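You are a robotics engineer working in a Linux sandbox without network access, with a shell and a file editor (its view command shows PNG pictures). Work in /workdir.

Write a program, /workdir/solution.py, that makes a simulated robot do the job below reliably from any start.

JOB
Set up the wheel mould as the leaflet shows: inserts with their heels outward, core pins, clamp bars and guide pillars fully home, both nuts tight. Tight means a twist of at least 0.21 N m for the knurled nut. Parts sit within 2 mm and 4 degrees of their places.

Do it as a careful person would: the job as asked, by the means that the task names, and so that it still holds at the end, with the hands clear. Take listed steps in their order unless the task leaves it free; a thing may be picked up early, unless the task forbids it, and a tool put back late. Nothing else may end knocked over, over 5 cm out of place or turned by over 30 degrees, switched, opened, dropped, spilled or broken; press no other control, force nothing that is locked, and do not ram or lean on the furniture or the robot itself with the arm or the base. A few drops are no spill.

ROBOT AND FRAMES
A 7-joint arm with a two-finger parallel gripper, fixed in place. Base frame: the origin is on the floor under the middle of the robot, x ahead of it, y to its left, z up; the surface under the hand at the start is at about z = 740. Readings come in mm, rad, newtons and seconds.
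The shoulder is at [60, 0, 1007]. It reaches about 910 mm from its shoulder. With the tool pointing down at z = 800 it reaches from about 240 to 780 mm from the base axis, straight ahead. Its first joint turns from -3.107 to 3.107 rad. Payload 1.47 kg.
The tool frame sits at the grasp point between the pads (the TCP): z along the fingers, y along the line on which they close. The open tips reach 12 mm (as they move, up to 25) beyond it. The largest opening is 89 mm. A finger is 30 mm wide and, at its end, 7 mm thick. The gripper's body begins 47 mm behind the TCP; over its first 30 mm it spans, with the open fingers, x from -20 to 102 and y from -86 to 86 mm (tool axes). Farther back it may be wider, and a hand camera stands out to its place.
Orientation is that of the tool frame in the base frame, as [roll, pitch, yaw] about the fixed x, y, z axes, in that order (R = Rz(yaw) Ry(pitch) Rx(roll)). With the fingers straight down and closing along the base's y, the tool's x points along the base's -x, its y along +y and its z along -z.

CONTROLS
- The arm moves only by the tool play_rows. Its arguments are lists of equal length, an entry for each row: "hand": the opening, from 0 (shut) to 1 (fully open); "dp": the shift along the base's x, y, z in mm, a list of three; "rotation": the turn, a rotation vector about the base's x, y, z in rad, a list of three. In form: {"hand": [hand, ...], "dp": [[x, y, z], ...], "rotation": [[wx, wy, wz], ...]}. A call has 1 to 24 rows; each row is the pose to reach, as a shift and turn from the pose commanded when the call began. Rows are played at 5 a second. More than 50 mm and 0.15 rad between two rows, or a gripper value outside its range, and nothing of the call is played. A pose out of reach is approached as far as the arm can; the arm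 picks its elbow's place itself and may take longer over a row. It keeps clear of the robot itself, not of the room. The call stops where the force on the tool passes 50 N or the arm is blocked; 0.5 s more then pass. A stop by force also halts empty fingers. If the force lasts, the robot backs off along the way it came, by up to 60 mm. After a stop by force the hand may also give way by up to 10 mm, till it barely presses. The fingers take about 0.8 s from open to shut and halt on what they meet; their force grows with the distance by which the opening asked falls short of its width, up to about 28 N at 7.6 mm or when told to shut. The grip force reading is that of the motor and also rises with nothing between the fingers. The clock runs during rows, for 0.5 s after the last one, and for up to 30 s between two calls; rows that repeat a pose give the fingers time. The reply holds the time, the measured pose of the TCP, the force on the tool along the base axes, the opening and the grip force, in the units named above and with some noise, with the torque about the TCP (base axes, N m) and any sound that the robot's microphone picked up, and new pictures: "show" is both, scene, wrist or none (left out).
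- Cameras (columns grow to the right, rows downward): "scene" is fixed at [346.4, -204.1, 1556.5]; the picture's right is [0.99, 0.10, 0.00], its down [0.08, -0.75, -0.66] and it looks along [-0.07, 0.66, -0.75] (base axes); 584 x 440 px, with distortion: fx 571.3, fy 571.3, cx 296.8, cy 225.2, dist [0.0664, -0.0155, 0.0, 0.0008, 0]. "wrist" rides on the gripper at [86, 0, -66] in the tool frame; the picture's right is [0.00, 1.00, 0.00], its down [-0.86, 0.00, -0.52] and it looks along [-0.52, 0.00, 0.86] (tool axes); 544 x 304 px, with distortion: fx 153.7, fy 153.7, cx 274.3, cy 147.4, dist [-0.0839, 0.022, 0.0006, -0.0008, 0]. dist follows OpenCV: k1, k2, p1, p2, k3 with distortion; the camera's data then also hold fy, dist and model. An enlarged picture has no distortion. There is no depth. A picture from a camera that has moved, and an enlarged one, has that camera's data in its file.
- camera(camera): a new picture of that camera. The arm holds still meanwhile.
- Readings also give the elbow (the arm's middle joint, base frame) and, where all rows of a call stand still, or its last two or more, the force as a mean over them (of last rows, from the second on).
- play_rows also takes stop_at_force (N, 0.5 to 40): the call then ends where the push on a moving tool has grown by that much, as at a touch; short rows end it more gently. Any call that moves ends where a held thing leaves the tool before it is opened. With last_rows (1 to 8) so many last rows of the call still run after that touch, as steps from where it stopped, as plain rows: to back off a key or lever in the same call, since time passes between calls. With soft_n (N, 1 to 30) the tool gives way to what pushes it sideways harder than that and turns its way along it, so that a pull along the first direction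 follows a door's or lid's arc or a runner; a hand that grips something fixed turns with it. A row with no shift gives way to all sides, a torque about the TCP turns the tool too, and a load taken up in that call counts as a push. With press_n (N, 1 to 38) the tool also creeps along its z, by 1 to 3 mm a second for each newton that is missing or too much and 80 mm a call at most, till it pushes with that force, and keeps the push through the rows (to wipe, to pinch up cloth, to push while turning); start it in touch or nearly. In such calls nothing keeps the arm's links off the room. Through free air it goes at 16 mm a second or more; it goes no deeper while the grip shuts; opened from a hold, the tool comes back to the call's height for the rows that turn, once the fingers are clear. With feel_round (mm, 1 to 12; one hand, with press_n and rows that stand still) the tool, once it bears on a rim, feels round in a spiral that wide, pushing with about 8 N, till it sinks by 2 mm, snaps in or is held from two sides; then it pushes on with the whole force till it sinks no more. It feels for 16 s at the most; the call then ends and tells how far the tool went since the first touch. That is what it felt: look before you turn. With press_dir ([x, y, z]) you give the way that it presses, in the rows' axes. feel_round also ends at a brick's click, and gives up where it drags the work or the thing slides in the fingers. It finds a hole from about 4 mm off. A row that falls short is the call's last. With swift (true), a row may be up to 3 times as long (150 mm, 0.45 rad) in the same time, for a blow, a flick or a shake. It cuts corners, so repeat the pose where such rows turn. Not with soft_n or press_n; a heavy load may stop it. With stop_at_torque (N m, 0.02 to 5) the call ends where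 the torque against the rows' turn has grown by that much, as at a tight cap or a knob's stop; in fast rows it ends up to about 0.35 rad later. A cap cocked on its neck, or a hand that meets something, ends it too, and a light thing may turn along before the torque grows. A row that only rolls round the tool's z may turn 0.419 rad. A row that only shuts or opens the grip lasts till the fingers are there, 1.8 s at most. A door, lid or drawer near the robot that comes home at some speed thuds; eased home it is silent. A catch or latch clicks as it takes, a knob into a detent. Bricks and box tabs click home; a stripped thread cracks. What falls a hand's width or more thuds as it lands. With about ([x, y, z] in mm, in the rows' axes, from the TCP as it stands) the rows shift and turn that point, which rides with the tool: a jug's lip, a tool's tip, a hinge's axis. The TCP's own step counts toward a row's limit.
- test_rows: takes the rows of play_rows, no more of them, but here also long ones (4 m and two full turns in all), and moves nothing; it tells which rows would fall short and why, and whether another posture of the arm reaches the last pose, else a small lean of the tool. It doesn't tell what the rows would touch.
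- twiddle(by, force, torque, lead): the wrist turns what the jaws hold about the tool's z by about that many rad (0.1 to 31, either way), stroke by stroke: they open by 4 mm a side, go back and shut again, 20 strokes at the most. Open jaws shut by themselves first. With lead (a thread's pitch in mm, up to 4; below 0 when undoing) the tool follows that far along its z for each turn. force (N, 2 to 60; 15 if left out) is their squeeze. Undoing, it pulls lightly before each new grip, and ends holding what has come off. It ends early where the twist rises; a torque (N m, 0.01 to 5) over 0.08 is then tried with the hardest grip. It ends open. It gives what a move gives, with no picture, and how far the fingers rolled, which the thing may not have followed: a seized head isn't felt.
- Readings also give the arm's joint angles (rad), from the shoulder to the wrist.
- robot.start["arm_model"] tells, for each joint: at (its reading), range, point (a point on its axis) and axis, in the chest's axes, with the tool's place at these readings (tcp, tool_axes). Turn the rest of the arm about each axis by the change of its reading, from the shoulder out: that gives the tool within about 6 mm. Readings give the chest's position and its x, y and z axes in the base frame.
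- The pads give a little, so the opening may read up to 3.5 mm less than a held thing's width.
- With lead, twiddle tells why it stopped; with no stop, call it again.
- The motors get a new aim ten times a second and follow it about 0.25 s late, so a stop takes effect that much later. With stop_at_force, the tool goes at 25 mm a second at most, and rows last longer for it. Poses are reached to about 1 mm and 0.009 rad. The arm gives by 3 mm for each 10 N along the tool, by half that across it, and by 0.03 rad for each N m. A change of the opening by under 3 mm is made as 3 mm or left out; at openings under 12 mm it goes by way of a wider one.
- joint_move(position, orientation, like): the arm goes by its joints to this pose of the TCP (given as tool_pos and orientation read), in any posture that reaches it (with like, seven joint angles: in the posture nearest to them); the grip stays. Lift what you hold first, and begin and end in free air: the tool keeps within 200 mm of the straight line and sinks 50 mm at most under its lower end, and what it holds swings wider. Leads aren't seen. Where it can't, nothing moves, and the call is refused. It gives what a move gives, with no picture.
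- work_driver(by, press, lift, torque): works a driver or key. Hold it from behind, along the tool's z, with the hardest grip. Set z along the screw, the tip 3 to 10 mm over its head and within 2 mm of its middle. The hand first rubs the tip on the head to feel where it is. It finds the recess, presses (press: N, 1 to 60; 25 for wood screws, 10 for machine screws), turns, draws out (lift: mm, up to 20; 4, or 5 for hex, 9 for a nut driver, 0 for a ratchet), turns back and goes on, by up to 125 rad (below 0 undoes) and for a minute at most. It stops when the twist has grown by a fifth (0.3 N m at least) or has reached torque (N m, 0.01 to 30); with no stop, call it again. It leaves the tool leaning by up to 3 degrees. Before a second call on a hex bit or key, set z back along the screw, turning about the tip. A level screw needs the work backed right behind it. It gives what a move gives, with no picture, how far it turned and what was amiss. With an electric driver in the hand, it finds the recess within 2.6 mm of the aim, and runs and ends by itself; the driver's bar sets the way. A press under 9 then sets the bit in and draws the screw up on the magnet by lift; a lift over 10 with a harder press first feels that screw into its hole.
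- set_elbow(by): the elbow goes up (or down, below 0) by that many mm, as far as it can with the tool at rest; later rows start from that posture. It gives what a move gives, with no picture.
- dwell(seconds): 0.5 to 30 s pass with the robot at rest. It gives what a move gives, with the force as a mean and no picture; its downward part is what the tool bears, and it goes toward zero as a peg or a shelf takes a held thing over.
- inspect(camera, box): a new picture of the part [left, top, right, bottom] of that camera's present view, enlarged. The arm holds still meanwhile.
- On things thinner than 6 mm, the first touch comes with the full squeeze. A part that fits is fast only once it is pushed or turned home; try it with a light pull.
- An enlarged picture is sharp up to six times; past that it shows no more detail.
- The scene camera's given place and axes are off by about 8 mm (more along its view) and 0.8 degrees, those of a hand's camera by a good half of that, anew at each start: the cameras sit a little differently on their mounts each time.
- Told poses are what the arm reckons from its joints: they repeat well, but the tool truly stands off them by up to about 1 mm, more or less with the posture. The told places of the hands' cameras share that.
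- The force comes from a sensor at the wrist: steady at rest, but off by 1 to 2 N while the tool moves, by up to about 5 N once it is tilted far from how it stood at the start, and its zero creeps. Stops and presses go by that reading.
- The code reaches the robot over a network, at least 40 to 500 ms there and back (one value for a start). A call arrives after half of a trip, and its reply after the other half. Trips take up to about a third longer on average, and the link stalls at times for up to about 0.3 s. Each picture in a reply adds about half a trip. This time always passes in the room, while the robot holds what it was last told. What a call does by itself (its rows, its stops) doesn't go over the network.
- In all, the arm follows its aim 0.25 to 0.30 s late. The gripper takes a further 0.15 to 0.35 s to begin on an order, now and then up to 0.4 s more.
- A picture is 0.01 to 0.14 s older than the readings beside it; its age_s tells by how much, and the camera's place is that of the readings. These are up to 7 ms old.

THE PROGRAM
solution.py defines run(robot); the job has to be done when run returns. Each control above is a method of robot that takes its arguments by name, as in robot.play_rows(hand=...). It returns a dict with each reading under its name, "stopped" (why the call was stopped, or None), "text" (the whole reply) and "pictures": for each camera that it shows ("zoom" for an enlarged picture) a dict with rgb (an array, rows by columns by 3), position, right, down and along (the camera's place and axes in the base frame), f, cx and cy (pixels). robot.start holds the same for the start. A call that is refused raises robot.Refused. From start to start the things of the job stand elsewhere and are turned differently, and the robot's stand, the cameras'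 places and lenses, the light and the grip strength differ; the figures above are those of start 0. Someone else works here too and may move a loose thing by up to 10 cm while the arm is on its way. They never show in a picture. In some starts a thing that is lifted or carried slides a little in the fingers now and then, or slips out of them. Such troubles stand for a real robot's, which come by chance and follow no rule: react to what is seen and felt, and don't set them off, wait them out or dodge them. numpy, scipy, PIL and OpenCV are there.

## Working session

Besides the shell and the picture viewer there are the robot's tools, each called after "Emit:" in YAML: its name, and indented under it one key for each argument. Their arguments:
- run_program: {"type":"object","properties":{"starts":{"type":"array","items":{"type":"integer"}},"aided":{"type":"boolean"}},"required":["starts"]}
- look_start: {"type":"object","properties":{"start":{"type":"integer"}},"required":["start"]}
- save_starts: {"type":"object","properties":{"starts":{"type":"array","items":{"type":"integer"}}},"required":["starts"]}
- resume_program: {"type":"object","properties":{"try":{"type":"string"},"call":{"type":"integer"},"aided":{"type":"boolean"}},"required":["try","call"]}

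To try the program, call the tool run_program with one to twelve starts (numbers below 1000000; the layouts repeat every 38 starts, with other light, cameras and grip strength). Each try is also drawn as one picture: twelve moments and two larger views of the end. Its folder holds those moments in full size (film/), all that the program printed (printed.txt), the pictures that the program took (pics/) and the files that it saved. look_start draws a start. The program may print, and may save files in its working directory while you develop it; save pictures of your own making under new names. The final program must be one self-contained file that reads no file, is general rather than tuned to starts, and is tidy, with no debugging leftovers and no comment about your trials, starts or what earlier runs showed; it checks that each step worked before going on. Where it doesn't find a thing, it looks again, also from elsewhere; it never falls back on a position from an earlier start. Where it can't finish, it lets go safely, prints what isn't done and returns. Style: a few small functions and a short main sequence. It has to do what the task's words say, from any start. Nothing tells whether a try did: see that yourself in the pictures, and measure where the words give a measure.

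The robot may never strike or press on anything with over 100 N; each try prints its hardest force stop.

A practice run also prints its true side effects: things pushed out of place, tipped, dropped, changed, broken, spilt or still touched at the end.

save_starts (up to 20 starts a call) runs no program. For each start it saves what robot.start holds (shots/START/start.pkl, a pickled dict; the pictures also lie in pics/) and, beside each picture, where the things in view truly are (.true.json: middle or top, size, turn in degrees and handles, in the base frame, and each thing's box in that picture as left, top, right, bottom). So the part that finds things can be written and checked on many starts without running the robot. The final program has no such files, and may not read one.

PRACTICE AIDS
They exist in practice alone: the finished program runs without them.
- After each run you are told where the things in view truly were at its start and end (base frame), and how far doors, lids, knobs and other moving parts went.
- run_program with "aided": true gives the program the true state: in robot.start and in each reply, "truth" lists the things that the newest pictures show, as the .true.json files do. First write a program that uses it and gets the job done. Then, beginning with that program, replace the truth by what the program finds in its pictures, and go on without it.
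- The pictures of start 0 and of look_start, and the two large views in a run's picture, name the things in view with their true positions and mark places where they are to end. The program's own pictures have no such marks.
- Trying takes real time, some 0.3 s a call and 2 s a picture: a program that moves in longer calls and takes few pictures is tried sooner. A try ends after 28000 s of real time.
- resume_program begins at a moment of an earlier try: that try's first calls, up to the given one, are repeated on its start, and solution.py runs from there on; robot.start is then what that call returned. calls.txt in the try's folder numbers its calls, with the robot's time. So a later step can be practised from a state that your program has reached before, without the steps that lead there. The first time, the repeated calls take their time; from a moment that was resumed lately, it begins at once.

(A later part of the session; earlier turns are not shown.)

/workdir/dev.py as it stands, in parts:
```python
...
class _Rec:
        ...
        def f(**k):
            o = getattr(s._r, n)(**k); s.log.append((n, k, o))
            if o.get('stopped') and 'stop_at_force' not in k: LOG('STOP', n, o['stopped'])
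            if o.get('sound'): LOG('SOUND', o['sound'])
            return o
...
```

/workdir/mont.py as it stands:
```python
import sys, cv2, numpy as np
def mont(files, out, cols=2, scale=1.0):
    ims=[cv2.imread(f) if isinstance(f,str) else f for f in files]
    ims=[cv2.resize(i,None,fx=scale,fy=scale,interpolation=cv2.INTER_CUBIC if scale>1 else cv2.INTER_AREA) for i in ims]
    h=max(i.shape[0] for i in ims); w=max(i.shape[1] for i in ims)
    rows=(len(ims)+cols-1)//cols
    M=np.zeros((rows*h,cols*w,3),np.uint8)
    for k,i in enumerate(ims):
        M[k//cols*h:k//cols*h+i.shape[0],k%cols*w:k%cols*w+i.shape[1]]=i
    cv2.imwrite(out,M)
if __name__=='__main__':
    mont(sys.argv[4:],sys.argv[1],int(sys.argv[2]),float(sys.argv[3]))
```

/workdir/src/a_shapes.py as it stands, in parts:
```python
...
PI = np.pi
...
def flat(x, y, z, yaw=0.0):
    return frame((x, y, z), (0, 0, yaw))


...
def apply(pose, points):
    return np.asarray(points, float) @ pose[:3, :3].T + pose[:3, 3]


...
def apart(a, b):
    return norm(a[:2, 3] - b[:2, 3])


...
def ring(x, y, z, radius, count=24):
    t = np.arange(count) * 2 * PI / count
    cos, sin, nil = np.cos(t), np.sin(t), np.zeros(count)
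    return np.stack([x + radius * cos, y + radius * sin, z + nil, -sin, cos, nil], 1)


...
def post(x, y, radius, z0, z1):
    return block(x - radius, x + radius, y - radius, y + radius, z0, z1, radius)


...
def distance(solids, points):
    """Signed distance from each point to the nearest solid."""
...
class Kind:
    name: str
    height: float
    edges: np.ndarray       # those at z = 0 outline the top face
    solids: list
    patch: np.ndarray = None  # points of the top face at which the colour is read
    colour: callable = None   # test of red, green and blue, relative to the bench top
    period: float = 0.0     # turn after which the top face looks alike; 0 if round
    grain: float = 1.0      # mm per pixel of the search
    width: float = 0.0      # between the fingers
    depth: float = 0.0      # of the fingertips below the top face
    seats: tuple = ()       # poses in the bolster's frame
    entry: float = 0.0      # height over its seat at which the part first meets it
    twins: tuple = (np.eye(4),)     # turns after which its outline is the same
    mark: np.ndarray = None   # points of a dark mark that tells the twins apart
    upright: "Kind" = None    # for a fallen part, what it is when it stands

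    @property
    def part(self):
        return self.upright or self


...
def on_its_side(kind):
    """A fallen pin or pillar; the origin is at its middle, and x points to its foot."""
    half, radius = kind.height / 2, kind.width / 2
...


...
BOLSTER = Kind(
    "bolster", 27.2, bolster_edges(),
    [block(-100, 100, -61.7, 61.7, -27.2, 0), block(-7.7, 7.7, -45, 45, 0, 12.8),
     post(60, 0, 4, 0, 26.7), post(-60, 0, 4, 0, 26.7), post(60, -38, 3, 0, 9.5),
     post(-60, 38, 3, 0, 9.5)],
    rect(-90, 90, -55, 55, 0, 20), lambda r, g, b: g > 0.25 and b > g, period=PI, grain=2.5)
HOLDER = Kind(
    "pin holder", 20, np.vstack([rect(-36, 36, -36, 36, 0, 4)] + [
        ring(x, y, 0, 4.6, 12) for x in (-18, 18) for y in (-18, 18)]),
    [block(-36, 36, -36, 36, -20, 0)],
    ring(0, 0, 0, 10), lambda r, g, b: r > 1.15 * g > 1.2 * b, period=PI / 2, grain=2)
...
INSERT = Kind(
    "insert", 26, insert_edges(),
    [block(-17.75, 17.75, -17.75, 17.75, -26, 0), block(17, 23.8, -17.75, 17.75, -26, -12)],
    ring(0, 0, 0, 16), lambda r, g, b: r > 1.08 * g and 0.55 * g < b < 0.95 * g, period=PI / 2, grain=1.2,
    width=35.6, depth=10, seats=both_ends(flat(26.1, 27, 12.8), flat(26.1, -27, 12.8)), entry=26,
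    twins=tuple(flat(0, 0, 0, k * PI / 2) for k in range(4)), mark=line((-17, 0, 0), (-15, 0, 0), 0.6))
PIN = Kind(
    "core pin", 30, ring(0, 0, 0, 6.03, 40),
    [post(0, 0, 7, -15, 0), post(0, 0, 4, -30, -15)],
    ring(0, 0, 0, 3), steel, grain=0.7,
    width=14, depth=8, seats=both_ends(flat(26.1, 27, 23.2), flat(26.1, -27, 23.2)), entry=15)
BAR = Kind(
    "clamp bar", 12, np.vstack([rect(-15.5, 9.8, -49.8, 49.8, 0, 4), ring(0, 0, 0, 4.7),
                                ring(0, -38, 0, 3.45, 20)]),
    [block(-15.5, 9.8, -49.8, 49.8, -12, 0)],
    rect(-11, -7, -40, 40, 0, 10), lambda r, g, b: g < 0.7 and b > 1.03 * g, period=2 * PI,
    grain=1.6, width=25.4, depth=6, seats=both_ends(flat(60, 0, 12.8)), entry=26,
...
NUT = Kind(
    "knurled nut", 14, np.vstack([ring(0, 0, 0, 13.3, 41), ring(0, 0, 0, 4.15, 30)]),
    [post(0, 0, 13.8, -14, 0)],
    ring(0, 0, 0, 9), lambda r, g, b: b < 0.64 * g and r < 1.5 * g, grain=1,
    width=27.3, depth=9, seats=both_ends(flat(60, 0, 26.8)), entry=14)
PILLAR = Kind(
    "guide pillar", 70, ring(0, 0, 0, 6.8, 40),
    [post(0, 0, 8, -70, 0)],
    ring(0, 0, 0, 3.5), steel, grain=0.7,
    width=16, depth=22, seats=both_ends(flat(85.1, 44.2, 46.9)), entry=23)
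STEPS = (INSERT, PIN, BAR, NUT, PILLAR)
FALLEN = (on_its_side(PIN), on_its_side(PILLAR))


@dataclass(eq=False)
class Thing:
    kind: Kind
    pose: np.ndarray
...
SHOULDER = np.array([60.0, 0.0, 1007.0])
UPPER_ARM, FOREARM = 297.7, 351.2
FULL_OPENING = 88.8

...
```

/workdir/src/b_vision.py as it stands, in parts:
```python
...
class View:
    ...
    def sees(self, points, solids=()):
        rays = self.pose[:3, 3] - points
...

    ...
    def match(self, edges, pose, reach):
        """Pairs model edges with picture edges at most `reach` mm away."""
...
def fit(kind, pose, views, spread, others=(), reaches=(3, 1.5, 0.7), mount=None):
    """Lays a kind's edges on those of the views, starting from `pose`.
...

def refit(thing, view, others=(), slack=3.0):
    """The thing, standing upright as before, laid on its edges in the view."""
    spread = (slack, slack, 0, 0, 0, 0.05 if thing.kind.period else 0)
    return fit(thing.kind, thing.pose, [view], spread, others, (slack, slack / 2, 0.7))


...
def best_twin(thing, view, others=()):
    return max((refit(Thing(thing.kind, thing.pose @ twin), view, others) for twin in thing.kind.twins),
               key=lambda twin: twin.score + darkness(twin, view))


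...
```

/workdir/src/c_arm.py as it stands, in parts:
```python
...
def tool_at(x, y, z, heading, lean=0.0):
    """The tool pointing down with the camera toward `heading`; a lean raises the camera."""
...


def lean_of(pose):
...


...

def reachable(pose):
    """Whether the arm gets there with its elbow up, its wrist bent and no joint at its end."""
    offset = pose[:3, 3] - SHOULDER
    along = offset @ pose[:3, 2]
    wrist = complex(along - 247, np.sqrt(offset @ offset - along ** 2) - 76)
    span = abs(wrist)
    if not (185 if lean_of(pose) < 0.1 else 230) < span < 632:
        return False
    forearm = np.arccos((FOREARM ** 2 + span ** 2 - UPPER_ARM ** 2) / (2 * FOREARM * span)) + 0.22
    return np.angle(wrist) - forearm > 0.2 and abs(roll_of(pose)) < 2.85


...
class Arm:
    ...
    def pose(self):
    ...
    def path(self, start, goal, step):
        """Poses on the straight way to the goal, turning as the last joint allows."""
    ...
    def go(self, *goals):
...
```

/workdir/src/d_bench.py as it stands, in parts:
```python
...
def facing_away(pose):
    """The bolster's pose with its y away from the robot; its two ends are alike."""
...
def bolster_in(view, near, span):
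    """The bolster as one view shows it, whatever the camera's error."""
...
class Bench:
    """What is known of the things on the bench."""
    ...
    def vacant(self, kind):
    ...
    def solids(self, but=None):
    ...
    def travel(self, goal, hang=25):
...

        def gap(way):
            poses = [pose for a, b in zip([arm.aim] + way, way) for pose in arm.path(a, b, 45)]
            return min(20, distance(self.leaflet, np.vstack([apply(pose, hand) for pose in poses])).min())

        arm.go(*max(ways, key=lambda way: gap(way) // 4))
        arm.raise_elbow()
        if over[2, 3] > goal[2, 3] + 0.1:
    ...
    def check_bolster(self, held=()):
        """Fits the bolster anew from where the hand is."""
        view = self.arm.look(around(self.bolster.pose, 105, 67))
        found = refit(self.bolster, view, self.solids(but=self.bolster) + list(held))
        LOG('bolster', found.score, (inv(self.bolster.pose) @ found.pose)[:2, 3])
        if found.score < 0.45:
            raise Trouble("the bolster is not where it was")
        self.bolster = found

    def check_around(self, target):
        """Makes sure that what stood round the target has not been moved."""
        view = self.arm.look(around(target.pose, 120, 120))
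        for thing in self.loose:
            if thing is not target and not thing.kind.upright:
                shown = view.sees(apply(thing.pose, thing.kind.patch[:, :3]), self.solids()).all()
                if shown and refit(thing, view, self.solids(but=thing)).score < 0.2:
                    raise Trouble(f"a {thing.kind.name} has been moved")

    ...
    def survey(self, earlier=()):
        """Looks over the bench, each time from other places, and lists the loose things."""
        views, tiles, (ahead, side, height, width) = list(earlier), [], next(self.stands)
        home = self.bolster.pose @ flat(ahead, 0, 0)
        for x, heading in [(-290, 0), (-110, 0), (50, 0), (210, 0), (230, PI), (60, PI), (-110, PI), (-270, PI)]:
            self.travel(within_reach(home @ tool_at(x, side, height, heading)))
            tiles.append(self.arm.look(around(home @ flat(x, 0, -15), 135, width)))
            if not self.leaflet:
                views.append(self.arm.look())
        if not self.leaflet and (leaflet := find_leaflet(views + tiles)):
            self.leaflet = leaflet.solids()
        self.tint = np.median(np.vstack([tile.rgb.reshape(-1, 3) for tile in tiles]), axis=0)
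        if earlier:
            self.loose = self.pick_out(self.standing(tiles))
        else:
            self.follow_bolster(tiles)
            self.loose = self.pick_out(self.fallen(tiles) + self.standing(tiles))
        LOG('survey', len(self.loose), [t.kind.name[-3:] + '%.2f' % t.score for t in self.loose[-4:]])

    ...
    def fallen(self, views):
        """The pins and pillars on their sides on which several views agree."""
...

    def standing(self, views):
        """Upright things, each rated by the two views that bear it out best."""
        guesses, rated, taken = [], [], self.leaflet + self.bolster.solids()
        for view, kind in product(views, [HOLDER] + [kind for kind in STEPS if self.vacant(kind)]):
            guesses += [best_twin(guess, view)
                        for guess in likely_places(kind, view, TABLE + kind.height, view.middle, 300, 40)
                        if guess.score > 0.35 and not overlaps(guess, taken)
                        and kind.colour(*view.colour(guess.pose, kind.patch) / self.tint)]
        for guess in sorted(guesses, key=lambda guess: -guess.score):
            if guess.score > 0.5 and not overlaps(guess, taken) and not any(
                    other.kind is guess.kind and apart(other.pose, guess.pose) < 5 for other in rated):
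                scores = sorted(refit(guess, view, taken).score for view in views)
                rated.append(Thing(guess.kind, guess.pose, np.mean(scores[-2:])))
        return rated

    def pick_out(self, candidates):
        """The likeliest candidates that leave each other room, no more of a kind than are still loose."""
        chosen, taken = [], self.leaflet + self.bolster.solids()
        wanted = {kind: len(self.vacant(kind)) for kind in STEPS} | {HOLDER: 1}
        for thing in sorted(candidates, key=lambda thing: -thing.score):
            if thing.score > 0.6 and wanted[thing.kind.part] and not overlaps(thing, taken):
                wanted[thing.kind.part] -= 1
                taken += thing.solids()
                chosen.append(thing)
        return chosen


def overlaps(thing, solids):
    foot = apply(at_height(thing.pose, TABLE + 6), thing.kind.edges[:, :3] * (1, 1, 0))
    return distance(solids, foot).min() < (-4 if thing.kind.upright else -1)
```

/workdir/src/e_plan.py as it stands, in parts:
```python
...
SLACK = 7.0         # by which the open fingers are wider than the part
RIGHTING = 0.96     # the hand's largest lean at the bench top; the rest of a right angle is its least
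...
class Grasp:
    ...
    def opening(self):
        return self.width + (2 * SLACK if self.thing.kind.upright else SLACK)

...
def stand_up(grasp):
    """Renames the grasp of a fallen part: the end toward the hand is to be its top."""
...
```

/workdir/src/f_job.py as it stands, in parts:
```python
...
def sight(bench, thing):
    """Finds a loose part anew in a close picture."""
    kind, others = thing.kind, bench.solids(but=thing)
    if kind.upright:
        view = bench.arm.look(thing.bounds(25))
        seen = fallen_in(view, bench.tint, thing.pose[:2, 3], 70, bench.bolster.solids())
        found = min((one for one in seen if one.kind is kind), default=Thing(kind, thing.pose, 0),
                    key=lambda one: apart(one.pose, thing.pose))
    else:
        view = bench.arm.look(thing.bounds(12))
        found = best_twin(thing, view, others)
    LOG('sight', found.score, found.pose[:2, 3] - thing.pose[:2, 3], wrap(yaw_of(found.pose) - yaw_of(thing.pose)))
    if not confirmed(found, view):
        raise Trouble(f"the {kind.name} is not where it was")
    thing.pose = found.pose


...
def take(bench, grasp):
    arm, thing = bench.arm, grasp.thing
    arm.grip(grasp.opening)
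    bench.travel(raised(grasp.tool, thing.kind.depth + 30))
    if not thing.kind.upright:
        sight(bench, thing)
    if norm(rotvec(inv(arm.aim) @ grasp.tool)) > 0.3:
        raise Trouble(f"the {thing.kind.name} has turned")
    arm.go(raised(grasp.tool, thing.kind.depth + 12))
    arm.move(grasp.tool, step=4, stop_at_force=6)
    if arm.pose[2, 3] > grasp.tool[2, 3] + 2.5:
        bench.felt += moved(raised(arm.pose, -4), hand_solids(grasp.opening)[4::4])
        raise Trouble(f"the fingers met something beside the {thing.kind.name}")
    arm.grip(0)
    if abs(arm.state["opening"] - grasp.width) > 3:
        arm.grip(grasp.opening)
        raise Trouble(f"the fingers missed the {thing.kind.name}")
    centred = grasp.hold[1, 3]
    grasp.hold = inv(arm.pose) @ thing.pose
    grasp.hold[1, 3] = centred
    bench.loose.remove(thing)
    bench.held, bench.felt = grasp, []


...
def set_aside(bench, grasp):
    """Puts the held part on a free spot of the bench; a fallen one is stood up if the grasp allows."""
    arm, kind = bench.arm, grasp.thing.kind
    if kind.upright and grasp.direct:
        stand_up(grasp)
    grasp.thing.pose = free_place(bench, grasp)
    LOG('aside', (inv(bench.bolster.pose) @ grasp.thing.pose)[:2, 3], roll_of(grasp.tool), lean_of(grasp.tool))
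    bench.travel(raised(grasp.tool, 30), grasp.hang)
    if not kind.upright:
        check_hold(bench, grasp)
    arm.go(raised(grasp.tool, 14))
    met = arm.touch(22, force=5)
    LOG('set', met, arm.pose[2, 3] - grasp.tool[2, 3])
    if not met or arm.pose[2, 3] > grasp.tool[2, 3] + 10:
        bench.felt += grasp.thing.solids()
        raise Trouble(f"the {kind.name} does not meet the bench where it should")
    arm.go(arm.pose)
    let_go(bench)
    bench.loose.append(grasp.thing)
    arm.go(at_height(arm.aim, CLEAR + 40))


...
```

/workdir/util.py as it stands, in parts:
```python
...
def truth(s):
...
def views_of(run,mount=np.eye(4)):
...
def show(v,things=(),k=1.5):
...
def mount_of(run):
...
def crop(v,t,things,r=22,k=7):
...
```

View /workdir/runs/016_start17/film.png

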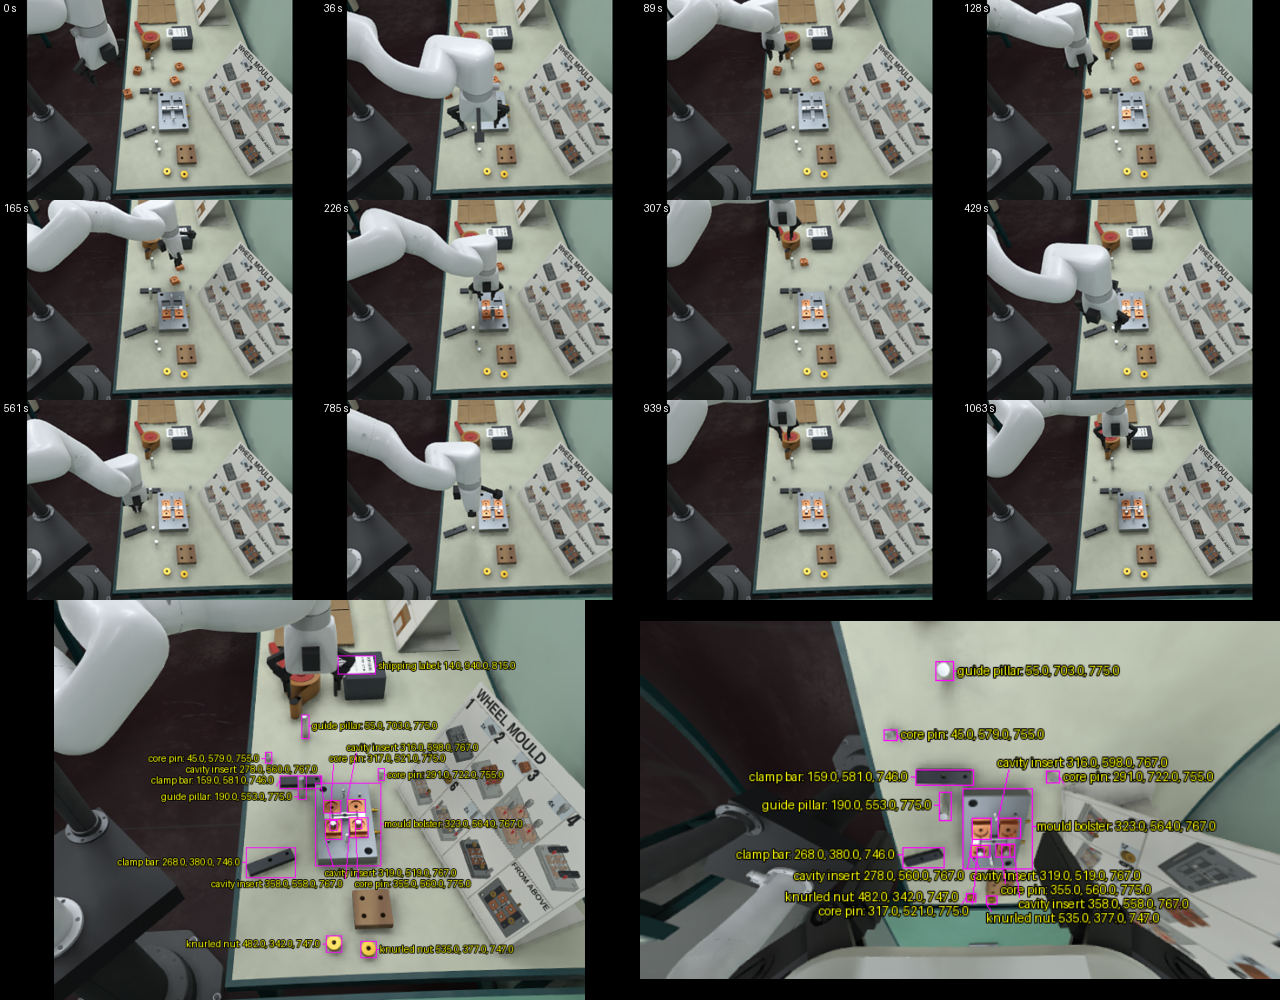

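```bash
cd /workdir && cat > t8.py <<'EOF'
from util import *
ims=[]
for run,p in (('016_start17',(45,579)),('016_start18',(133,530)),('016_start17',(291,722))):
    m,_=mount_of(run); V=[v for v in views_of(run,m) if v.call>480 or (run[-1]=='8' and v.call>450)]
    t=Thing(PIN,flat(*p,770))
    V=[v for v in V if v.sees(t.pose[None,:3,3])[0]]
    V.sort(key=lambda v:-v.f/norm(v.pose[:3,3]-t.pose[:3,3]))
    ims.append(np.hstack([crop(v,Thing(PIN,flat(*p,758)),[],r=20,k=5) for v in V[:6]]))
cv2.imwrite('v/a.png',np.vstack(ims))
EOF
python3 t8.py
```

```text
(no output)
```

View /workdir/v/a.png

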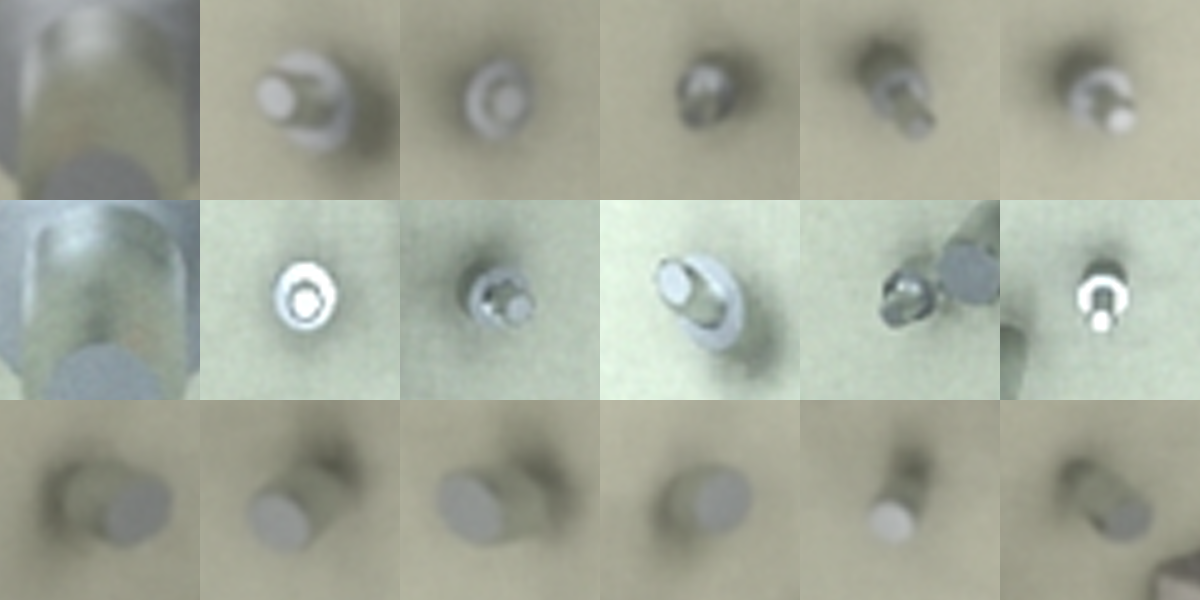

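```bash
cd /workdir && cat > t9.py <<'EOF'
from util import *
LOG=lambda *a:None
exec(open('src/d_bench.py').read())
run=sys.argv[1]; a,b=int(sys.argv[2]),int(sys.argv[3])
m,bxy=mount_of(run); V=views_of(run,m)
tiles=[v for v in V if a<=v.call<=b and v.n=='inspect']
B=Bench.__new__(Bench); B.leaflet=[]; B.filled=[(INSERT,i) for i in range(4)]; B.loose=[]; B.felt=[]
B.bolster=Thing(BOLSTER,flat(*bxy,767.2,-PI/4)); B.bolster=refit(B.bolster,tiles[2])
B.tint=np.median(np.vstack([t.rgb.reshape(-1,3) for t in tiles]),axis=0)
T=truth(int(run.split('start')[1]))
c=B.fallen(tiles)+B.standing(tiles); ch=B.pick_out(c)
for t in sorted(c,key=lambda t:-t.score):
    if t.score>0.5: print(t in ch,t.kind.name,round(t.score,2),t.pose[:3,3],round(min(apart(t.pose,o.pose) for o in T if o.kind is t.kind.part),1))
v=[v for v in V if v.call==int(sys.argv[4])][0]
cv2.imwrite('v/a.png',show(v,ch,2))
EOF
python3 t9.py 016_start17 250 273 278
```

```text
True fallen core pin 3.67 [406.77 404.04 747.  ] 22.1
True fallen core pin 3.67 [405.32 405.05 747.  ] 23.1
True fallen core pin 3.49 [403.98 406.49 747.  ] 24.6
True guide pillar 1.0 [ 54.62 703.19 810.  ] 0.4
True guide pillar 1.0 [189.75 553.24 810.  ] 0.3
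True core pin 1.0 [374.68 397.21 770.  ] 0.4
False core pin 1.0 [320.81 435.   770.  ] 0.2
True clamp bar 0.94 [154.42 584.64 752.  ] 3.0
True pin holder 0.92 [490.2  442.75 760.  ] 1.1
True knurled nut 0.91 [478.38 343.55 754.  ] 3.9
True clamp bar 0.88 [265.19 381.32 752.  ] 0.3
False core pin 0.82 [291.14 721.81 770.  ] 0.2
False guide pillar 0.8 [488.39 694.64 810.  ] 330.3
False guide pillar 0.77 [275.36 690.23 810.  ] 161.6
False clamp bar 0.75 [260.54 386.56 752.  ] 7.3
True knurled nut 0.74 [530.69 379.02 754.  ] 4.8
False guide pillar 0.74 [442.35 688.85 810.  ] 286.6
False guide pillar 0.71 [449.6  797.61 810.  ] 356.7
False core pin 0.71 [403.08 412.92 770.  ] 31.1
False core pin 0.69 [227.49 526.3  770.  ] 130.7
False core pin 0.69 [564.75 687.96 770.  ] 275.9
False guide pillar 0.69 [366.41 719.67 810.  ] 242.7
False core pin 0.66 [288.33 414.43 770.  ] 38.6
False core pin 0.66 [402.41 397.94 770.  ] 16.3
False core pin 0.65 [380.97 408.82 770.  ] 13.2
False core pin 0.65 [383.94 766.18 770.  ] 102.9
False core pin 0.64 [416.38 726.39 770.  ] 125.5
False core pin 0.64 [505.65 685.74 770.  ] 217.7
False core pin 0.64 [518.84 674.1  770.  ] 232.8
False guide pillar 0.64 [498.49 673.57 810.  ] 331.2
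False core pin 0.64 [483.33 716.39 770.  ] 192.4
False core pin 0.62 [407.73 743.15 770.  ] 118.6
False guide pillar 0.61 [459.76 639.07 810.  ] 283.2
False core pin 0.6 [389.39 418.27 770.  ] 25.7
False guide pillar 0.6 [319.79 430.16 810.  ] 178.7
False guide pillar 0.6 [401.41 680.37 810.  ] 246.8
False guide pillar 0.57 [429.84 690.78 810.  ] 276.6
False guide pillar 0.57 [357.22 731.44 810.  ] 244.6
False guide pillar 0.57 [385.72 411.04 810.  ] 241.8
False guide pillar 0.56 [422.47 684.29 810.  ] 267.0
False guide pillar 0.56 [442.53 665.58 810.  ] 276.5
False guide pillar 0.56 [382.   677.19 810.  ] 228.7
False core pin 0.56 [415.8  701.78 770.  ] 126.4
False guide pillar 0.56 [-30.09 732.45 810.  ] 90.0
False guide pillar 0.55 [433.32 676.03 810.  ] 272.7
False guide pillar 0.55 [339.78 726.28 810.  ] 229.0
False core pin 0.55 [118.83 559.12 770.  ] 237.0
False core pin 0.54 [396.06 397.99 770.  ] 18.8
False core pin 0.54 [506.16 656.93 770.  ] 224.8
False knurled nut 0.53 [469.86 348.66 754.  ] 13.8
False guide pillar 0.52 [329.21 731.42 810.  ] 226.3
False guide pillar 0.52 [663.31 573.33 810.  ] 473.7
False guide pillar 0.51 [455.14 797.42 810.  ] 360.6
False knurled nut 0.51 [522.73 382.46 754.  ] 13.4
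False guide pillar 0.5 [413.75 670.08 810.  ] 252.5
```

View /workdir/v/a.png

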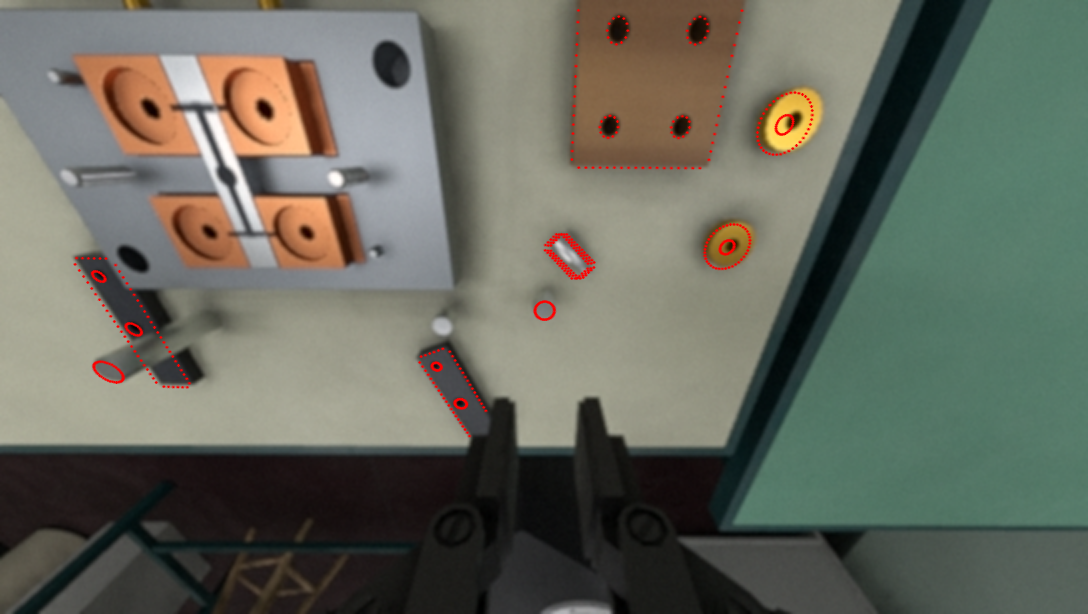

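```bash
cd /workdir && cat > t10.py <<'EOF'
from util import *
from multiprocessing import Pool
LOG=lambda *a:None
exec(open('src/d_bench.py').read())
def one(run):
    m,bxy=mount_of(run); V=views_of(run,m)
    calls=[int(re.match(r'\[(\d+)\]',l).group(1)) for l in open(f'runs/{run}/log.txt') if ' survey ' in l]
    out=[]
    T=truth(int(run.split('start')[1]))
    for n,c in enumerate(calls[:4]):
        tiles=[v for v in V if v.call<=c and v.n=='inspect'][-8:]
        B=Bench.__new__(Bench); B.leaflet=[]; B.filled=[]; B.loose=[]; B.felt=[]
        B.bolster=max((bolster_in(v,flat(*bxy,767.2),150) for v in tiles),key=lambda t:t.score)
        B.tint=np.median(np.vstack([t.rgb.reshape(-1,3) for t in tiles]),axis=0)
        taken=B.bolster.solids()
        for g in B.pick_out(B.standing(tiles)):
            o=min((o for o in T if o.kind is g.kind),key=lambda o:apart(o.pose,g.pose),default=None)
            if o is None or apart(o.pose,g.pose)>12: continue
            F=sorted(((refit(g,v,taken),v) for v in tiles),key=lambda f:-f[0].score)
            near=min([f for f in F if f[0].score>0.6] or F[:1],key=lambda f:apart(f[1].pose,g.pose))[0]
            sp=(5,5,0,0,0,0.05 if g.kind.period else 0)
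            j=fit(g.kind,g.pose,[v for _,v in F[:3]],sp,taken,(5,3,1.5,0.7))
            ja=fit(g.kind,g.pose,tiles,sp,taken,(5,3,1.5,0.7))
            out.append((g.kind.name,n,[apart(x.pose,o.pose) for x in (g,F[0][0],near,j,ja)],g.score,ja.score))
    return out
if __name__=='__main__':
    runs=[d[5:] for d in sorted(glob.glob('runs/01[356]_start*'))]
    R=sum(Pool(8).map(one,runs),[])
    for k in sorted({r[0] for r in R}):
        a=np.array([r[2] for r in R if r[0]==k]); print(k,len(a),'med',np.median(a,0),'p95',np.percentile(a,95,0),'max',a.max(0),'joint score',np.percentile([r[4] for r in R if r[0]==k],(0,5,50)))
EOF
nproc; time python3 t10.py
```

```text
2
Still running in the background as job /tmp/bash_jobs.1000/a7a8ff5848c3 (pid 4138).
```

```bash
top -bn1 | head -20; free -m
```

```text
top - 02:40:10 up  2:54,  0 users,  load average: 0.26, 5.16, 5.95
Tasks: 89 total, 1 running, 88 sleep, 0 d-sleep, 0 stopped, 0 zombie
%Cpu(s):  0.0 us,  2.4 sy,  0.0 ni, 92.9 id,  0.0 wa,  0.0 hi,  0.0 si,  4.8 st 
MiB Mem :   3984.7 total,   2908.6 free,   1150.7 used,     99.0 buff/cache     
MiB Swap:      0.0 total,      0.0 free,      0.0 used.   2834.1 avail Mem 

  PID USER      PR  NI    VIRT    RES    SHR S  %CPU  %MEM     TIME+ COMMAND
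 4484 agent     20   0    8484   5520   3268 R   4.9   0.1   0:00.01 top
    1 root      10 -10   65964  13688   9996 S   0.0   0.3   1:04.25 process_a+
    2 root      20   0       0      0      0 S   0.0   0.0   0:00.00 kthreadd
    3 root      20   0       0      0      0 S   0.0   0.0   0:00.00 pool_work+
    4 root       0 -20       0      0      0 I   0.0   0.0   0:00.00 kworker/R+
    5 root       0 -20       0      0      0 I   0.0   0.0   0:00.00 kworker/R+
    6 root       0 -20       0      0      0 I   0.0   0.0   0:00.00 kworker/R+
    7 root       0 -20       0      0      0 I   0.0   0.0   0:00.00 kworker/R+
    8 root       0 -20       0      0      0 I   0.0   0.0   0:00.00 kworker/R+
   10 root       0 -20       0      0      0 I   0.0   0.0   0:00.00 kworker/0+
   13 root       0 -20       0      0      0 I   0.0   0.0   0:00.00 kworker/R+
   14 root      20   0       0      0      0 S   0.0   0.0   0:00.06 ksoftirqd+
   15 root      20   0       0      0      0 I   0.0   0.0   0:02.24 rcu_preem+
               total        used        free      shared  buff/cache   available
Mem:            3984        1150        2908          13          98        2834
Swap:              0           0           0
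```

```bash
kill -- -$(cat /tmp/bash_jobs.1000/a7a8ff5848c3/pid); cd /workdir && sed -i 's/Pool(8).map(one,runs)/Pool(2,maxtasksperchild=1).map(one,runs,1)/; s/calls\[:4\]/calls[:3]/; s/01\[356\]_start/01[36]_start/' t10.py && export OMP_NUM_THREADS=1 OPENBLAS_NUM_THREADS=1 && time timeout 560 python3 t10.py
```

```text
clamp bar 24 med [0.7  0.94 1.05 0.89 0.89] p95 [3.01 2.89 1.94 1.86 1.7 ] max [3.14 3.16 2.31 2.15 1.79] joint score [0.59 0.6  0.77]
core pin 41 med [0.6  0.66 0.8  0.82 0.85] p95 [1.58 1.6  1.5  1.46 1.16] max [4.75 4.75 4.75 4.83 4.83] joint score [0.66 0.69 0.88]
guide pillar 24 med [0.66 0.65 0.6  0.59 0.62] p95 [1.14 1.14 1.34 1.22 1.22] max [2.09 2.08 1.44 1.68 1.55] joint score [0.65 0.75 0.85]
insert 16 med [0.98 0.86 1.02 0.93 0.89] p95 [1.87 2.07 1.85 1.39 1.27] max [2.38 2.34 2.   1.5  1.36] joint score [0.55 0.66 0.82]
knurled nut 24 med [1.11 1.11 0.73 0.84 0.77] p95 [3.74 3.93 1.82 1.47 1.47] max [4.76 4.84 2.24 1.86 1.86] joint score [0.55 0.67 0.73]
pin holder 9 med [1.09 1.17 1.01 0.82 0.71] p95 [1.48 1.84 1.65 1.31 1.42] max [1.58 1.88 1.89 1.52 1.52] joint score [0.77 0.77 0.83]
real	3m2.462s
user	5m39.868s
sys	0m8.813s
```

```bash
cd /workdir && cp -r src src_016 && python3 - <<'EOF'
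def sub(p,*pairs):
    s=open('src/'+p).read()
    for a,b in pairs:
        assert s.count(a)==1,(p,a,s.count(a))
        s=s.replace(a,b)
    open('src/'+p,'w').write(s)
sub('a_shapes.py',
 ('# for a fallen part, what it is when it stands','# for a fallen or upturned part, what it is when it stands right'),
 ('FALLEN = (on_its_side(PIN), on_its_side(PILLAR))\n','''FALLEN = (on_its_side(PIN), on_its_side(PILLAR))
UPTURNED = Kind(
    "upturned core pin", 15, np.vstack([ring(0, 0, 0, 6.9, 40), ring(0, 0, 15, 3.2, 24)]),
    [post(0, 0, 7, -15, 0), post(0, 0, 4, 0, 15)],
    ring(0, 0, 0, 5.4), steel, grain=0.7, width=14, depth=8, upright=PIN)
'''))
sub('b_vision.py',
 ('def refit(thing, view, others=(), slack=3.0):\n    """The thing, standing upright as before, laid on its edges in the view."""',
  'def refit(thing, views, others=(), slack=3.0):\n    """The thing, standing as before, laid on its edges in the views."""'),
 ('thing.pose, [view], spread, others, (slack','thing.pose, views, spread, others, (slack'),
 ('thing.pose @ twin), view, others)','thing.pose @ twin), [view], others)'))
sub('d_bench.py',
 ('refit(self.bolster, view,','refit(self.bolster, [view],'),
 ('if thing is not target and not thing.kind.upright:','if thing is not target and thing.kind not in FALLEN:'),
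 ('refit(thing, view, self.solids(but=thing))','refit(thing, [view], self.solids(but=thing))'),
 ('self.pick_out(self.standing(tiles))','self.pick_out(self.standing(tiles, STEPS))'),
 ('self.fallen(tiles) + self.standing(tiles))','self.fallen(tiles) + self.standing(tiles, (*STEPS, UPTURNED)))'),
 ('def standing(self, views):\n        """Upright things,','def standing(self, views, kinds):\n        """Standing things,'),
 ('[kind for kind in STEPS if self.vacant(kind)]','[kind for kind in kinds if self.vacant(kind.part)]'),
 ('refit(guess, view, taken).score for','refit(guess, [view], taken).score for'),
 ('Thing(guess.kind, guess.pose, np.mean','Thing(guess.kind, refit(guess, views, taken, 5).pose, np.mean'),
 ('''            if thing.score > 0.6 and wanted[thing.kind.part] and not overlaps(thing, taken):
''','''            if (thing.score > 0.6 and wanted[thing.kind.part] and not overlaps(thing, taken)
                    and all(apart(thing.pose, other.pose) > 9 for other in chosen)):
'''),
 ('(-4 if thing.kind.upright else -1)','(-4 if thing.kind in FALLEN else -1)'),
 ('''        def gap(way):
            poses = [pose for a, b in zip([arm.aim] + way, way) for pose in arm.path(a, b, 45)]
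            return min(20, distance(self.leaflet, np.vstack([apply(pose, hand) for pose in poses])).min())

        arm.go(*max(ways, key=lambda way: gap(way) // 4))
''','''        def ease(way):
            poses = [pose for a, b in zip([arm.aim] + way, way) for pose in arm.path(a, b, 45)]
            gap = distance(self.leaflet, np.vstack([apply(pose, hand) for pose in poses])).min()
            return min(gap // 4, 5) - 3 * any(abs(wrist_of(pose)) > FULL_SPAN for pose in poses)

        arm.go(*max(ways, key=ease))
'''))
sub('a_shapes.py',('UPPER_ARM, FOREARM = 297.7, 351.2\n','UPPER_ARM, FOREARM, FULL_SPAN = 297.7, 351.2, 632.0\n'))
sub('c_arm.py',
 ('''def reachable(pose):
    """Whether the arm gets there with its elbow up, its wrist bent and no joint at its end."""
    offset = pose[:3, 3] - SHOULDER
    along = offset @ pose[:3, 2]
    wrist = complex(along - 247, np.sqrt(offset @ offset - along ** 2) - 76)
    span = abs(wrist)
    if not (185 if lean_of(pose) < 0.1 else 230) < span < 632:
''','''def wrist_of(pose):
    """From the shoulder to the wrist: along the tool's z (real) and across it (imaginary)."""
    offset = pose[:3, 3] - SHOULDER
    along = offset @ pose[:3, 2]
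    return complex(along - 247, np.sqrt(offset @ offset - along ** 2) - 76)


def reachable(pose):
    """Whether the arm gets there with its elbow up, its wrist bent and no joint at its end."""
    wrist = wrist_of(pose)
    span = abs(wrist)
    if not (185 if lean_of(pose) < 0.1 else 230) < span < FULL_SPAN:
'''))
sub('e_plan.py',
 ('2 * SLACK if self.thing.kind.upright else','2 * SLACK if self.thing.kind in FALLEN else'),
 ('    if not kind.upright:\n        return [(flat(0, 0, 0, k * PI / 12)','    if kind not in FALLEN:\n        return [(flat(0, 0, 0, k * PI / 12)'))
sub('f_job.py',
 ('    if kind.upright:\n        view = bench','    if kind in FALLEN:\n        view = bench'),
 ('    if not thing.kind.upright:\n        sight','    if thing.kind not in FALLEN:\n        sight'),
 ('''    """Puts the held part on a free spot of the bench; a fallen one is stood up if the grasp allows."""
''','''    """Puts the held part on a free spot: a fallen one upright if it can, an upturned one on its side."""
'''),
 ('''    if kind.upright and grasp.direct:
        stand_up(grasp)
''','''    if kind is UPTURNED:
        grasp.hold = inv(tool_at(0, 0, 11, 0, RIGHTING))
    elif kind in FALLEN and grasp.direct:
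        stand_up(grasp)
'''))
EOF
grep -n "upright" src/*.py | cut -c1-140
cat > t9.py <<'EOF'
from util import *
LOG=lambda *a:None
exec(open('src/d_bench.py').read())
run=sys.argv[1]
m,bxy=mount_of(run); V=views_of(run,m)
calls=[int(re.match(r'\[(\d+)\]',l).group(1)) for l in open(f'runs/{run}/log.txt') if ' survey ' in l]
T=truth(int(run.split('start')[1]))
for c in calls[int(sys.argv[2]):int(sys.argv[3])]:
    tiles=[v for v in V if v.call<=c and v.n=='inspect'][-8:]
    B=Bench.__new__(Bench); B.leaflet=[]; B.filled=[(k,i) for k in (INSERT,BAR,NUT,PILLAR) for i in range(len(k.seats))]; B.loose=[]; B.felt=[]
    B.bolster=max((bolster_in(v,flat(*bxy,767.2),150) for v in tiles),key=lambda t:t.score)
    B.tint=np.median(np.vstack([t.rgb.reshape(-1,3) for t in tiles]),axis=0)
    cs=B.fallen(tiles)+B.standing(tiles,(PIN,UPTURNED)); ch=B.pick_out(cs)
    print(c,[('*'*(t in ch),t.kind.name[:4],round(t.score,2),t.pose[:2,3].round().tolist()) for t in sorted(cs,key=lambda t:-t.score) if t.score>0.62 and t.kind is not HOLDER and t.pose[0,3]+t.pose[1,3]<1030])
EOF
export OMP_NUM_THREADS=1 OPENBLAS_NUM_THREADS=1; (python3 t9.py 016_start17 4 10 > /tmp/a.txt &  python3 t9.py 016_start18 2 8 > /tmp/b.txt; wait); cat /tmp/a.txt /tmp/b.txt
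```

```text
src/a_shapes.py:92:    """A solid: its pose, its half sizes and the radius of its upright corners."""
src/a_shapes.py:146:    upright: "Kind" = None    # for a fallen or upturned part, what it is when it stands right
src/a_shapes.py:150:        return self.upright or self
src/a_shapes.py:180:                period=2 * PI, width=kind.width, depth=8, upright=kind)
src/a_shapes.py:232:    ring(0, 0, 0, 5.4), steel, grain=0.7, width=14, depth=8, upright=PIN)
src/b_vision.py:185:            misfit = abs(np.ptp(along) - kind.upright.height)
src/e_plan.py:45:    endwise = [(flat(0, y, 0, turn), kind.upright.height, None) for y in (0, 10, -10) for turn in (PI / 2, -PI / 2)]
src/e_plan.py:46:    if kind.upright is PIN:
src/e_plan.py:110:    kind, way = grasp.thing.kind.upright, np.sign(grasp.hold[2, 0])
src/f_job.py:86:    """Puts the held part on a free spot: a fallen one upright if it can, an upturned one on its side."""
src/f_job.py:95:    if not kind.upright:
373 [('*', 'core', np.float64(1.0), [321.0, 436.0]), ('*', 'core', np.float64(1.0), [374.0, 397.0]), ('*', 'core', np.float64(0.77), [291.0, 723.0]), ('', 'uptu', np.float64(0.71), [45.0, 579.0]), ('', 'core', np.float64(0.7), [49.0, 580.0])]
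395 [('*', 'core', np.float64(1.0), [375.0, 397.0]), ('*', 'core', np.float64(1.0), [321.0, 436.0]), ('*', 'core', np.float64(0.91), [291.0, 722.0]), ('', 'uptu', np.float64(0.74), [45.0, 579.0]), ('', 'uptu', np.float64(0.74), [314.0, 442.0]), ('', 'core', np.float64(0.68), [228.0, 527.0]), ('', 'core', np.float64(0.68), [46.0, 583.0]), ('', 'core', np.float64(0.62), [54.0, 577.0]), ('', 'uptu', np.float64(0.62), [188.0, 612.0])]
472 [('*', 'core', np.float64(0.82), [291.0, 723.0]), ('*', 'uptu', np.float64(0.76), [45.0, 579.0]), ('', 'core', np.float64(0.64), [205.0, 531.0])]
495 [('*', 'core', np.float64(0.8), [291.0, 723.0]), ('*', 'uptu', np.float64(0.74), [45.0, 579.0]), ('', 'core', np.float64(0.66), [49.0, 580.0])]
521 [('*', 'core', np.float64(0.82), [291.0, 722.0]), ('*', 'uptu', np.float64(0.77), [45.0, 579.0]), ('*', 'uptu', np.float64(0.74), [190.0, 610.0]), ('', 'core', np.float64(0.69), [227.0, 529.0]), ('', 'core', np.float64(0.68), [290.0, 413.0]), ('', 'core', np.float64(0.68), [45.0, 583.0]), ('', 'uptu', np.float64(0.67), [56.0, 574.0]), ('', 'core', np.float64(0.65), [127.0, 554.0])]
544 [('*', 'core', np.float64(0.91), [291.0, 723.0]), ('*', 'uptu', np.float64(0.86), [45.0, 579.0]), ('', 'core', np.float64(0.7), [54.0, 579.0])]
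267 [('*', 'core', np.float64(1.0), [465.0, 296.0]), ('*', 'core', np.float64(0.99), [427.0, 173.0]), ('*', 'core', np.float64(0.94), [392.0, 305.0]), ('*', 'uptu', np.float64(0.85), [133.0, 530.0]), ('', 'core', np.float64(0.75), [389.0, 615.0]), ('', 'core', np.float64(0.75), [136.0, 532.0]), ('', 'core', np.float64(0.74), [469.0, 559.0]), ('', 'core', np.float64(0.73), [16.0, 666.0]), ('', 'core', np.float64(0.72), [124.0, 602.0]), ('', 'core', np.float64(0.72), [399.0, 621.0]), ('', 'core', np.float64(0.71), [417.0, 595.0]), ('', 'uptu', np.float64(0.71), [405.0, 611.0]), ('', 'uptu', np.float64(0.7), [470.0, 290.0]), ('', 'core', np.float64(0.69), [116.0, 609.0]), ('', 'uptu', np.float64(0.69), [421.0, 604.0]), ('', 'uptu', np.float64(0.68), [459.0, 302.0]), ('', 'core', np.float64(0.66), [134.0, 539.0]), ('', 'core', np.float64(0.66), [144.0, 534.0]), ('', 'uptu', np.float64(0.66), [119.0, 602.0]), ('', 'uptu', np.float64(0.65), [465.0, 294.0]), ('', 'core', np.float64(0.65), [382.0, 624.0]), ('', 'uptu', np.float64(0.63), [111.0, 611.0]), ('', 'uptu', np.float64(0.63), [389.0, 304.0]), ('', 'uptu', np.float64(0.63), [391.0, 627.0])]
316 [('*', 'core', np.float64(1.0), [465.0, 297.0]), ('*', 'uptu', np.float64(0.91), [133.0, 531.0]), ('*', 'core', np.float64(0.9), [427.0, 172.0]), ('', 'uptu', np.float64(0.76), [467.0, 296.0]), ('', 'core', np.float64(0.74), [135.0, 532.0]), ('', 'core', np.float64(0.71), [141.0, 526.0]), ('', 'core', np.float64(0.7), [418.0, 578.0]), ('', 'uptu', np.float64(0.7), [472.0, 291.0]), ('', 'uptu', np.float64(0.64), [397.0, 629.0]), ('', 'core', np.float64(0.64), [419.0, 595.0])]
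396 [('*', 'uptu', np.float64(0.96), [133.0, 531.0]), ('', 'core', np.float64(0.84), [131.0, 532.0]), ('', 'core', np.float64(0.75), [127.0, 539.0]), ('', 'uptu', np.float64(0.72), [116.0, 606.0]), ('', 'core', np.float64(0.71), [418.0, 578.0]), ('', 'core', np.float64(0.7), [417.0, 602.0]), ('', 'core', np.float64(0.7), [9.0, 661.0]), ('', 'core', np.float64(0.69), [114.0, 598.0]), ('', 'core', np.float64(0.68), [499.0, 519.0]), ('', 'core', np.float64(0.65), [139.0, 522.0]), ('', 'uptu', np.float64(0.65), [-16.0, 658.0]), ('', 'core', np.float64(0.62), [302.0, 342.0])]
419 [('*', 'uptu', np.float64(0.87), [133.0, 530.0]), ('', 'uptu', np.float64(0.79), [422.0, 604.0]), ('', 'uptu', np.float64(0.77), [139.0, 531.0]), ('', 'core', np.float64(0.74), [469.0, 560.0]), ('', 'core', np.float64(0.73), [116.0, 609.0]), ('', 'uptu', np.float64(0.71), [406.0, 610.0]), ('', 'core', np.float64(0.7), [390.0, 615.0]), ('', 'core', np.float64(0.68), [178.0, 662.0]), ('', 'core', np.float64(0.66), [399.0, 621.0]), ('', 'uptu', np.float64(0.65), [392.0, 627.0]), ('', 'uptu', np.float64(0.64), [116.0, 604.0]), ('', 'core', np.float64(0.62), [143.0, 533.0])]
443 [('*', 'uptu', np.float64(0.89), [133.0, 530.0]), ('', 'core', np.float64(0.76), [128.0, 538.0]), ('*', 'core', np.float64(0.75), [405.0, 622.0]), ('', 'core', np.float64(0.74), [135.0, 531.0]), ('', 'core', np.float64(0.68), [418.0, 578.0]), ('', 'core', np.float64(0.65), [499.0, 519.0])]
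471 [('*', 'uptu', np.float64(0.95), [133.0, 531.0]), ('', 'core', np.float64(0.86), [132.0, 532.0]), ('', 'core', np.float64(0.75), [124.0, 536.0]), ('', 'core', np.float64(0.7), [417.0, 578.0]), ('', 'core', np.float64(0.7), [8.0, 662.0]), ('', 'core', np.float64(0.69), [141.0, 523.0]), ('', 'core', np.float64(0.69), [417.0, 602.0]), ('', 'uptu', np.float64(0.65), [290.0, 358.0]), ('', 'uptu', np.float64(0.64), [116.0, 606.0]), ('', 'core', np.float64(0.64), [499.0, 519.0]), ('', 'uptu', np.float64(0.63), [9.0, 665.0])]
```

```bash
cd /workdir && cat > t10.py <<'EOF'
from util import *
from multiprocessing import Pool
LOG=lambda *a:None
exec(open('src/d_bench.py').read())
def one(run):
    m,bxy=mount_of(run); V=views_of(run,m)
    calls=[int(re.match(r'\[(\d+)\]',l).group(1)) for l in open(f'runs/{run}/log.txt') if ' survey ' in l]
    out=[]
    T=truth(int(run.split('start')[1]))
    for n,c in enumerate(calls[:1]):
        tiles=[v for v in V if v.call<=c and v.n=='inspect'][-8:]
        B=Bench.__new__(Bench); B.leaflet=[]; B.filled=[]; B.loose=[]; B.felt=[]
        B.bolster=max((bolster_in(v,flat(*bxy,767.2),150) for v in tiles),key=lambda t:t.score)
        B.tint=np.median(np.vstack([t.rgb.reshape(-1,3) for t in tiles]),axis=0)
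        taken=B.bolster.solids()
        for g in B.standing(tiles,STEPS):
            if g.score<0.5: continue
            d=min(apart(o.pose,g.pose) for o in T if o.kind is g.kind) if any(o.kind is g.kind for o in T) else 0
            ov=any(apart(o.pose,g.pose)<16 for o in T)
            out.append((run,g.kind.name,d,ov,g.score,refit(g,tiles,taken).score,*apply(inv(facing_away(B.bolster.pose)),g.pose[:3,3])[:2]))
    return out
if __name__=='__main__':
    runs=[d[5:] for d in sorted(glob.glob('runs/01[36]_start*'))]
    R=sum(Pool(2,maxtasksperchild=1).map(one,runs,1),[]); pickle.dump(R,open('/tmp/R.pkl','wb'))
    for k in sorted({r[1] for r in R}):
        a=np.array([r[4:6] for r in R if r[1]==k and r[2]<3]); b=np.array([r[4:6] for r in R if r[1]==k and not r[3] and r[7]<215]+[(0,0)])
        print(k,len(a),len(b),'top2 true',np.sort(a[:,0])[:4],'false',np.sort(b[:,0])[-4:],'joint true',np.sort(a[:,1])[:4],'false',np.sort(b[:,1])[-4:],'mean true',np.sort(a.mean(1))[:4],'false',np.sort(b.mean(1))[-4:])
EOF
export OMP_NUM_THREADS=1 OPENBLAS_NUM_THREADS=1 && time timeout 560 python3 t10.py
```

```text
clamp bar 8 4 top2 true [0.82 0.86 0.88 0.91] false [0.   0.52 0.53 0.55] joint true [0.59 0.67 0.71 0.76] false [0.   0.39 0.43 0.49] mean true [0.76 0.77 0.79 0.82] false [0.   0.47 0.48 0.51]
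core pin 16 45 top2 true [0.82 0.84 0.88 0.9 ] false [0.75 0.75 0.78 0.85] joint true [0.74 0.74 0.75 0.76] false [0.59 0.61 0.62 0.63] mean true [0.8  0.81 0.82 0.83] false [0.65 0.67 0.71 0.73]
guide pillar 8 40 top2 true [0.9  0.9  0.9  0.91] false [0.71 0.71 0.74 0.77] joint true [0.78 0.82 0.86 0.89] false [0.61 0.61 0.65 0.66] mean true [0.84 0.89 0.9  0.91] false [0.62 0.67 0.68 0.69]
insert 16 2 top2 true [0.88 0.9  0.92 0.92] false [0.   0.54] joint true [0.55 0.69 0.7  0.71] false [0.   0.49] mean true [0.74 0.79 0.79 0.83] false [0.   0.52]
knurled nut 8 1 top2 true [0.74 0.77 0.86 0.87] false [0] joint true [0.67 0.69 0.71 0.73] false [0] mean true [0.73 0.76 0.78 0.81] false [0.]
pin holder 4 2 top2 true [0.96 1.   1.   1.  ] false [0. 1.] joint true [0.77 0.83 0.9  0.92] false [0.   0.83] mean true [0.87 0.91 0.95 0.96] false [0.   0.91]
real	1m4.270s
user	1m59.888s
sys	0m4.395s
```

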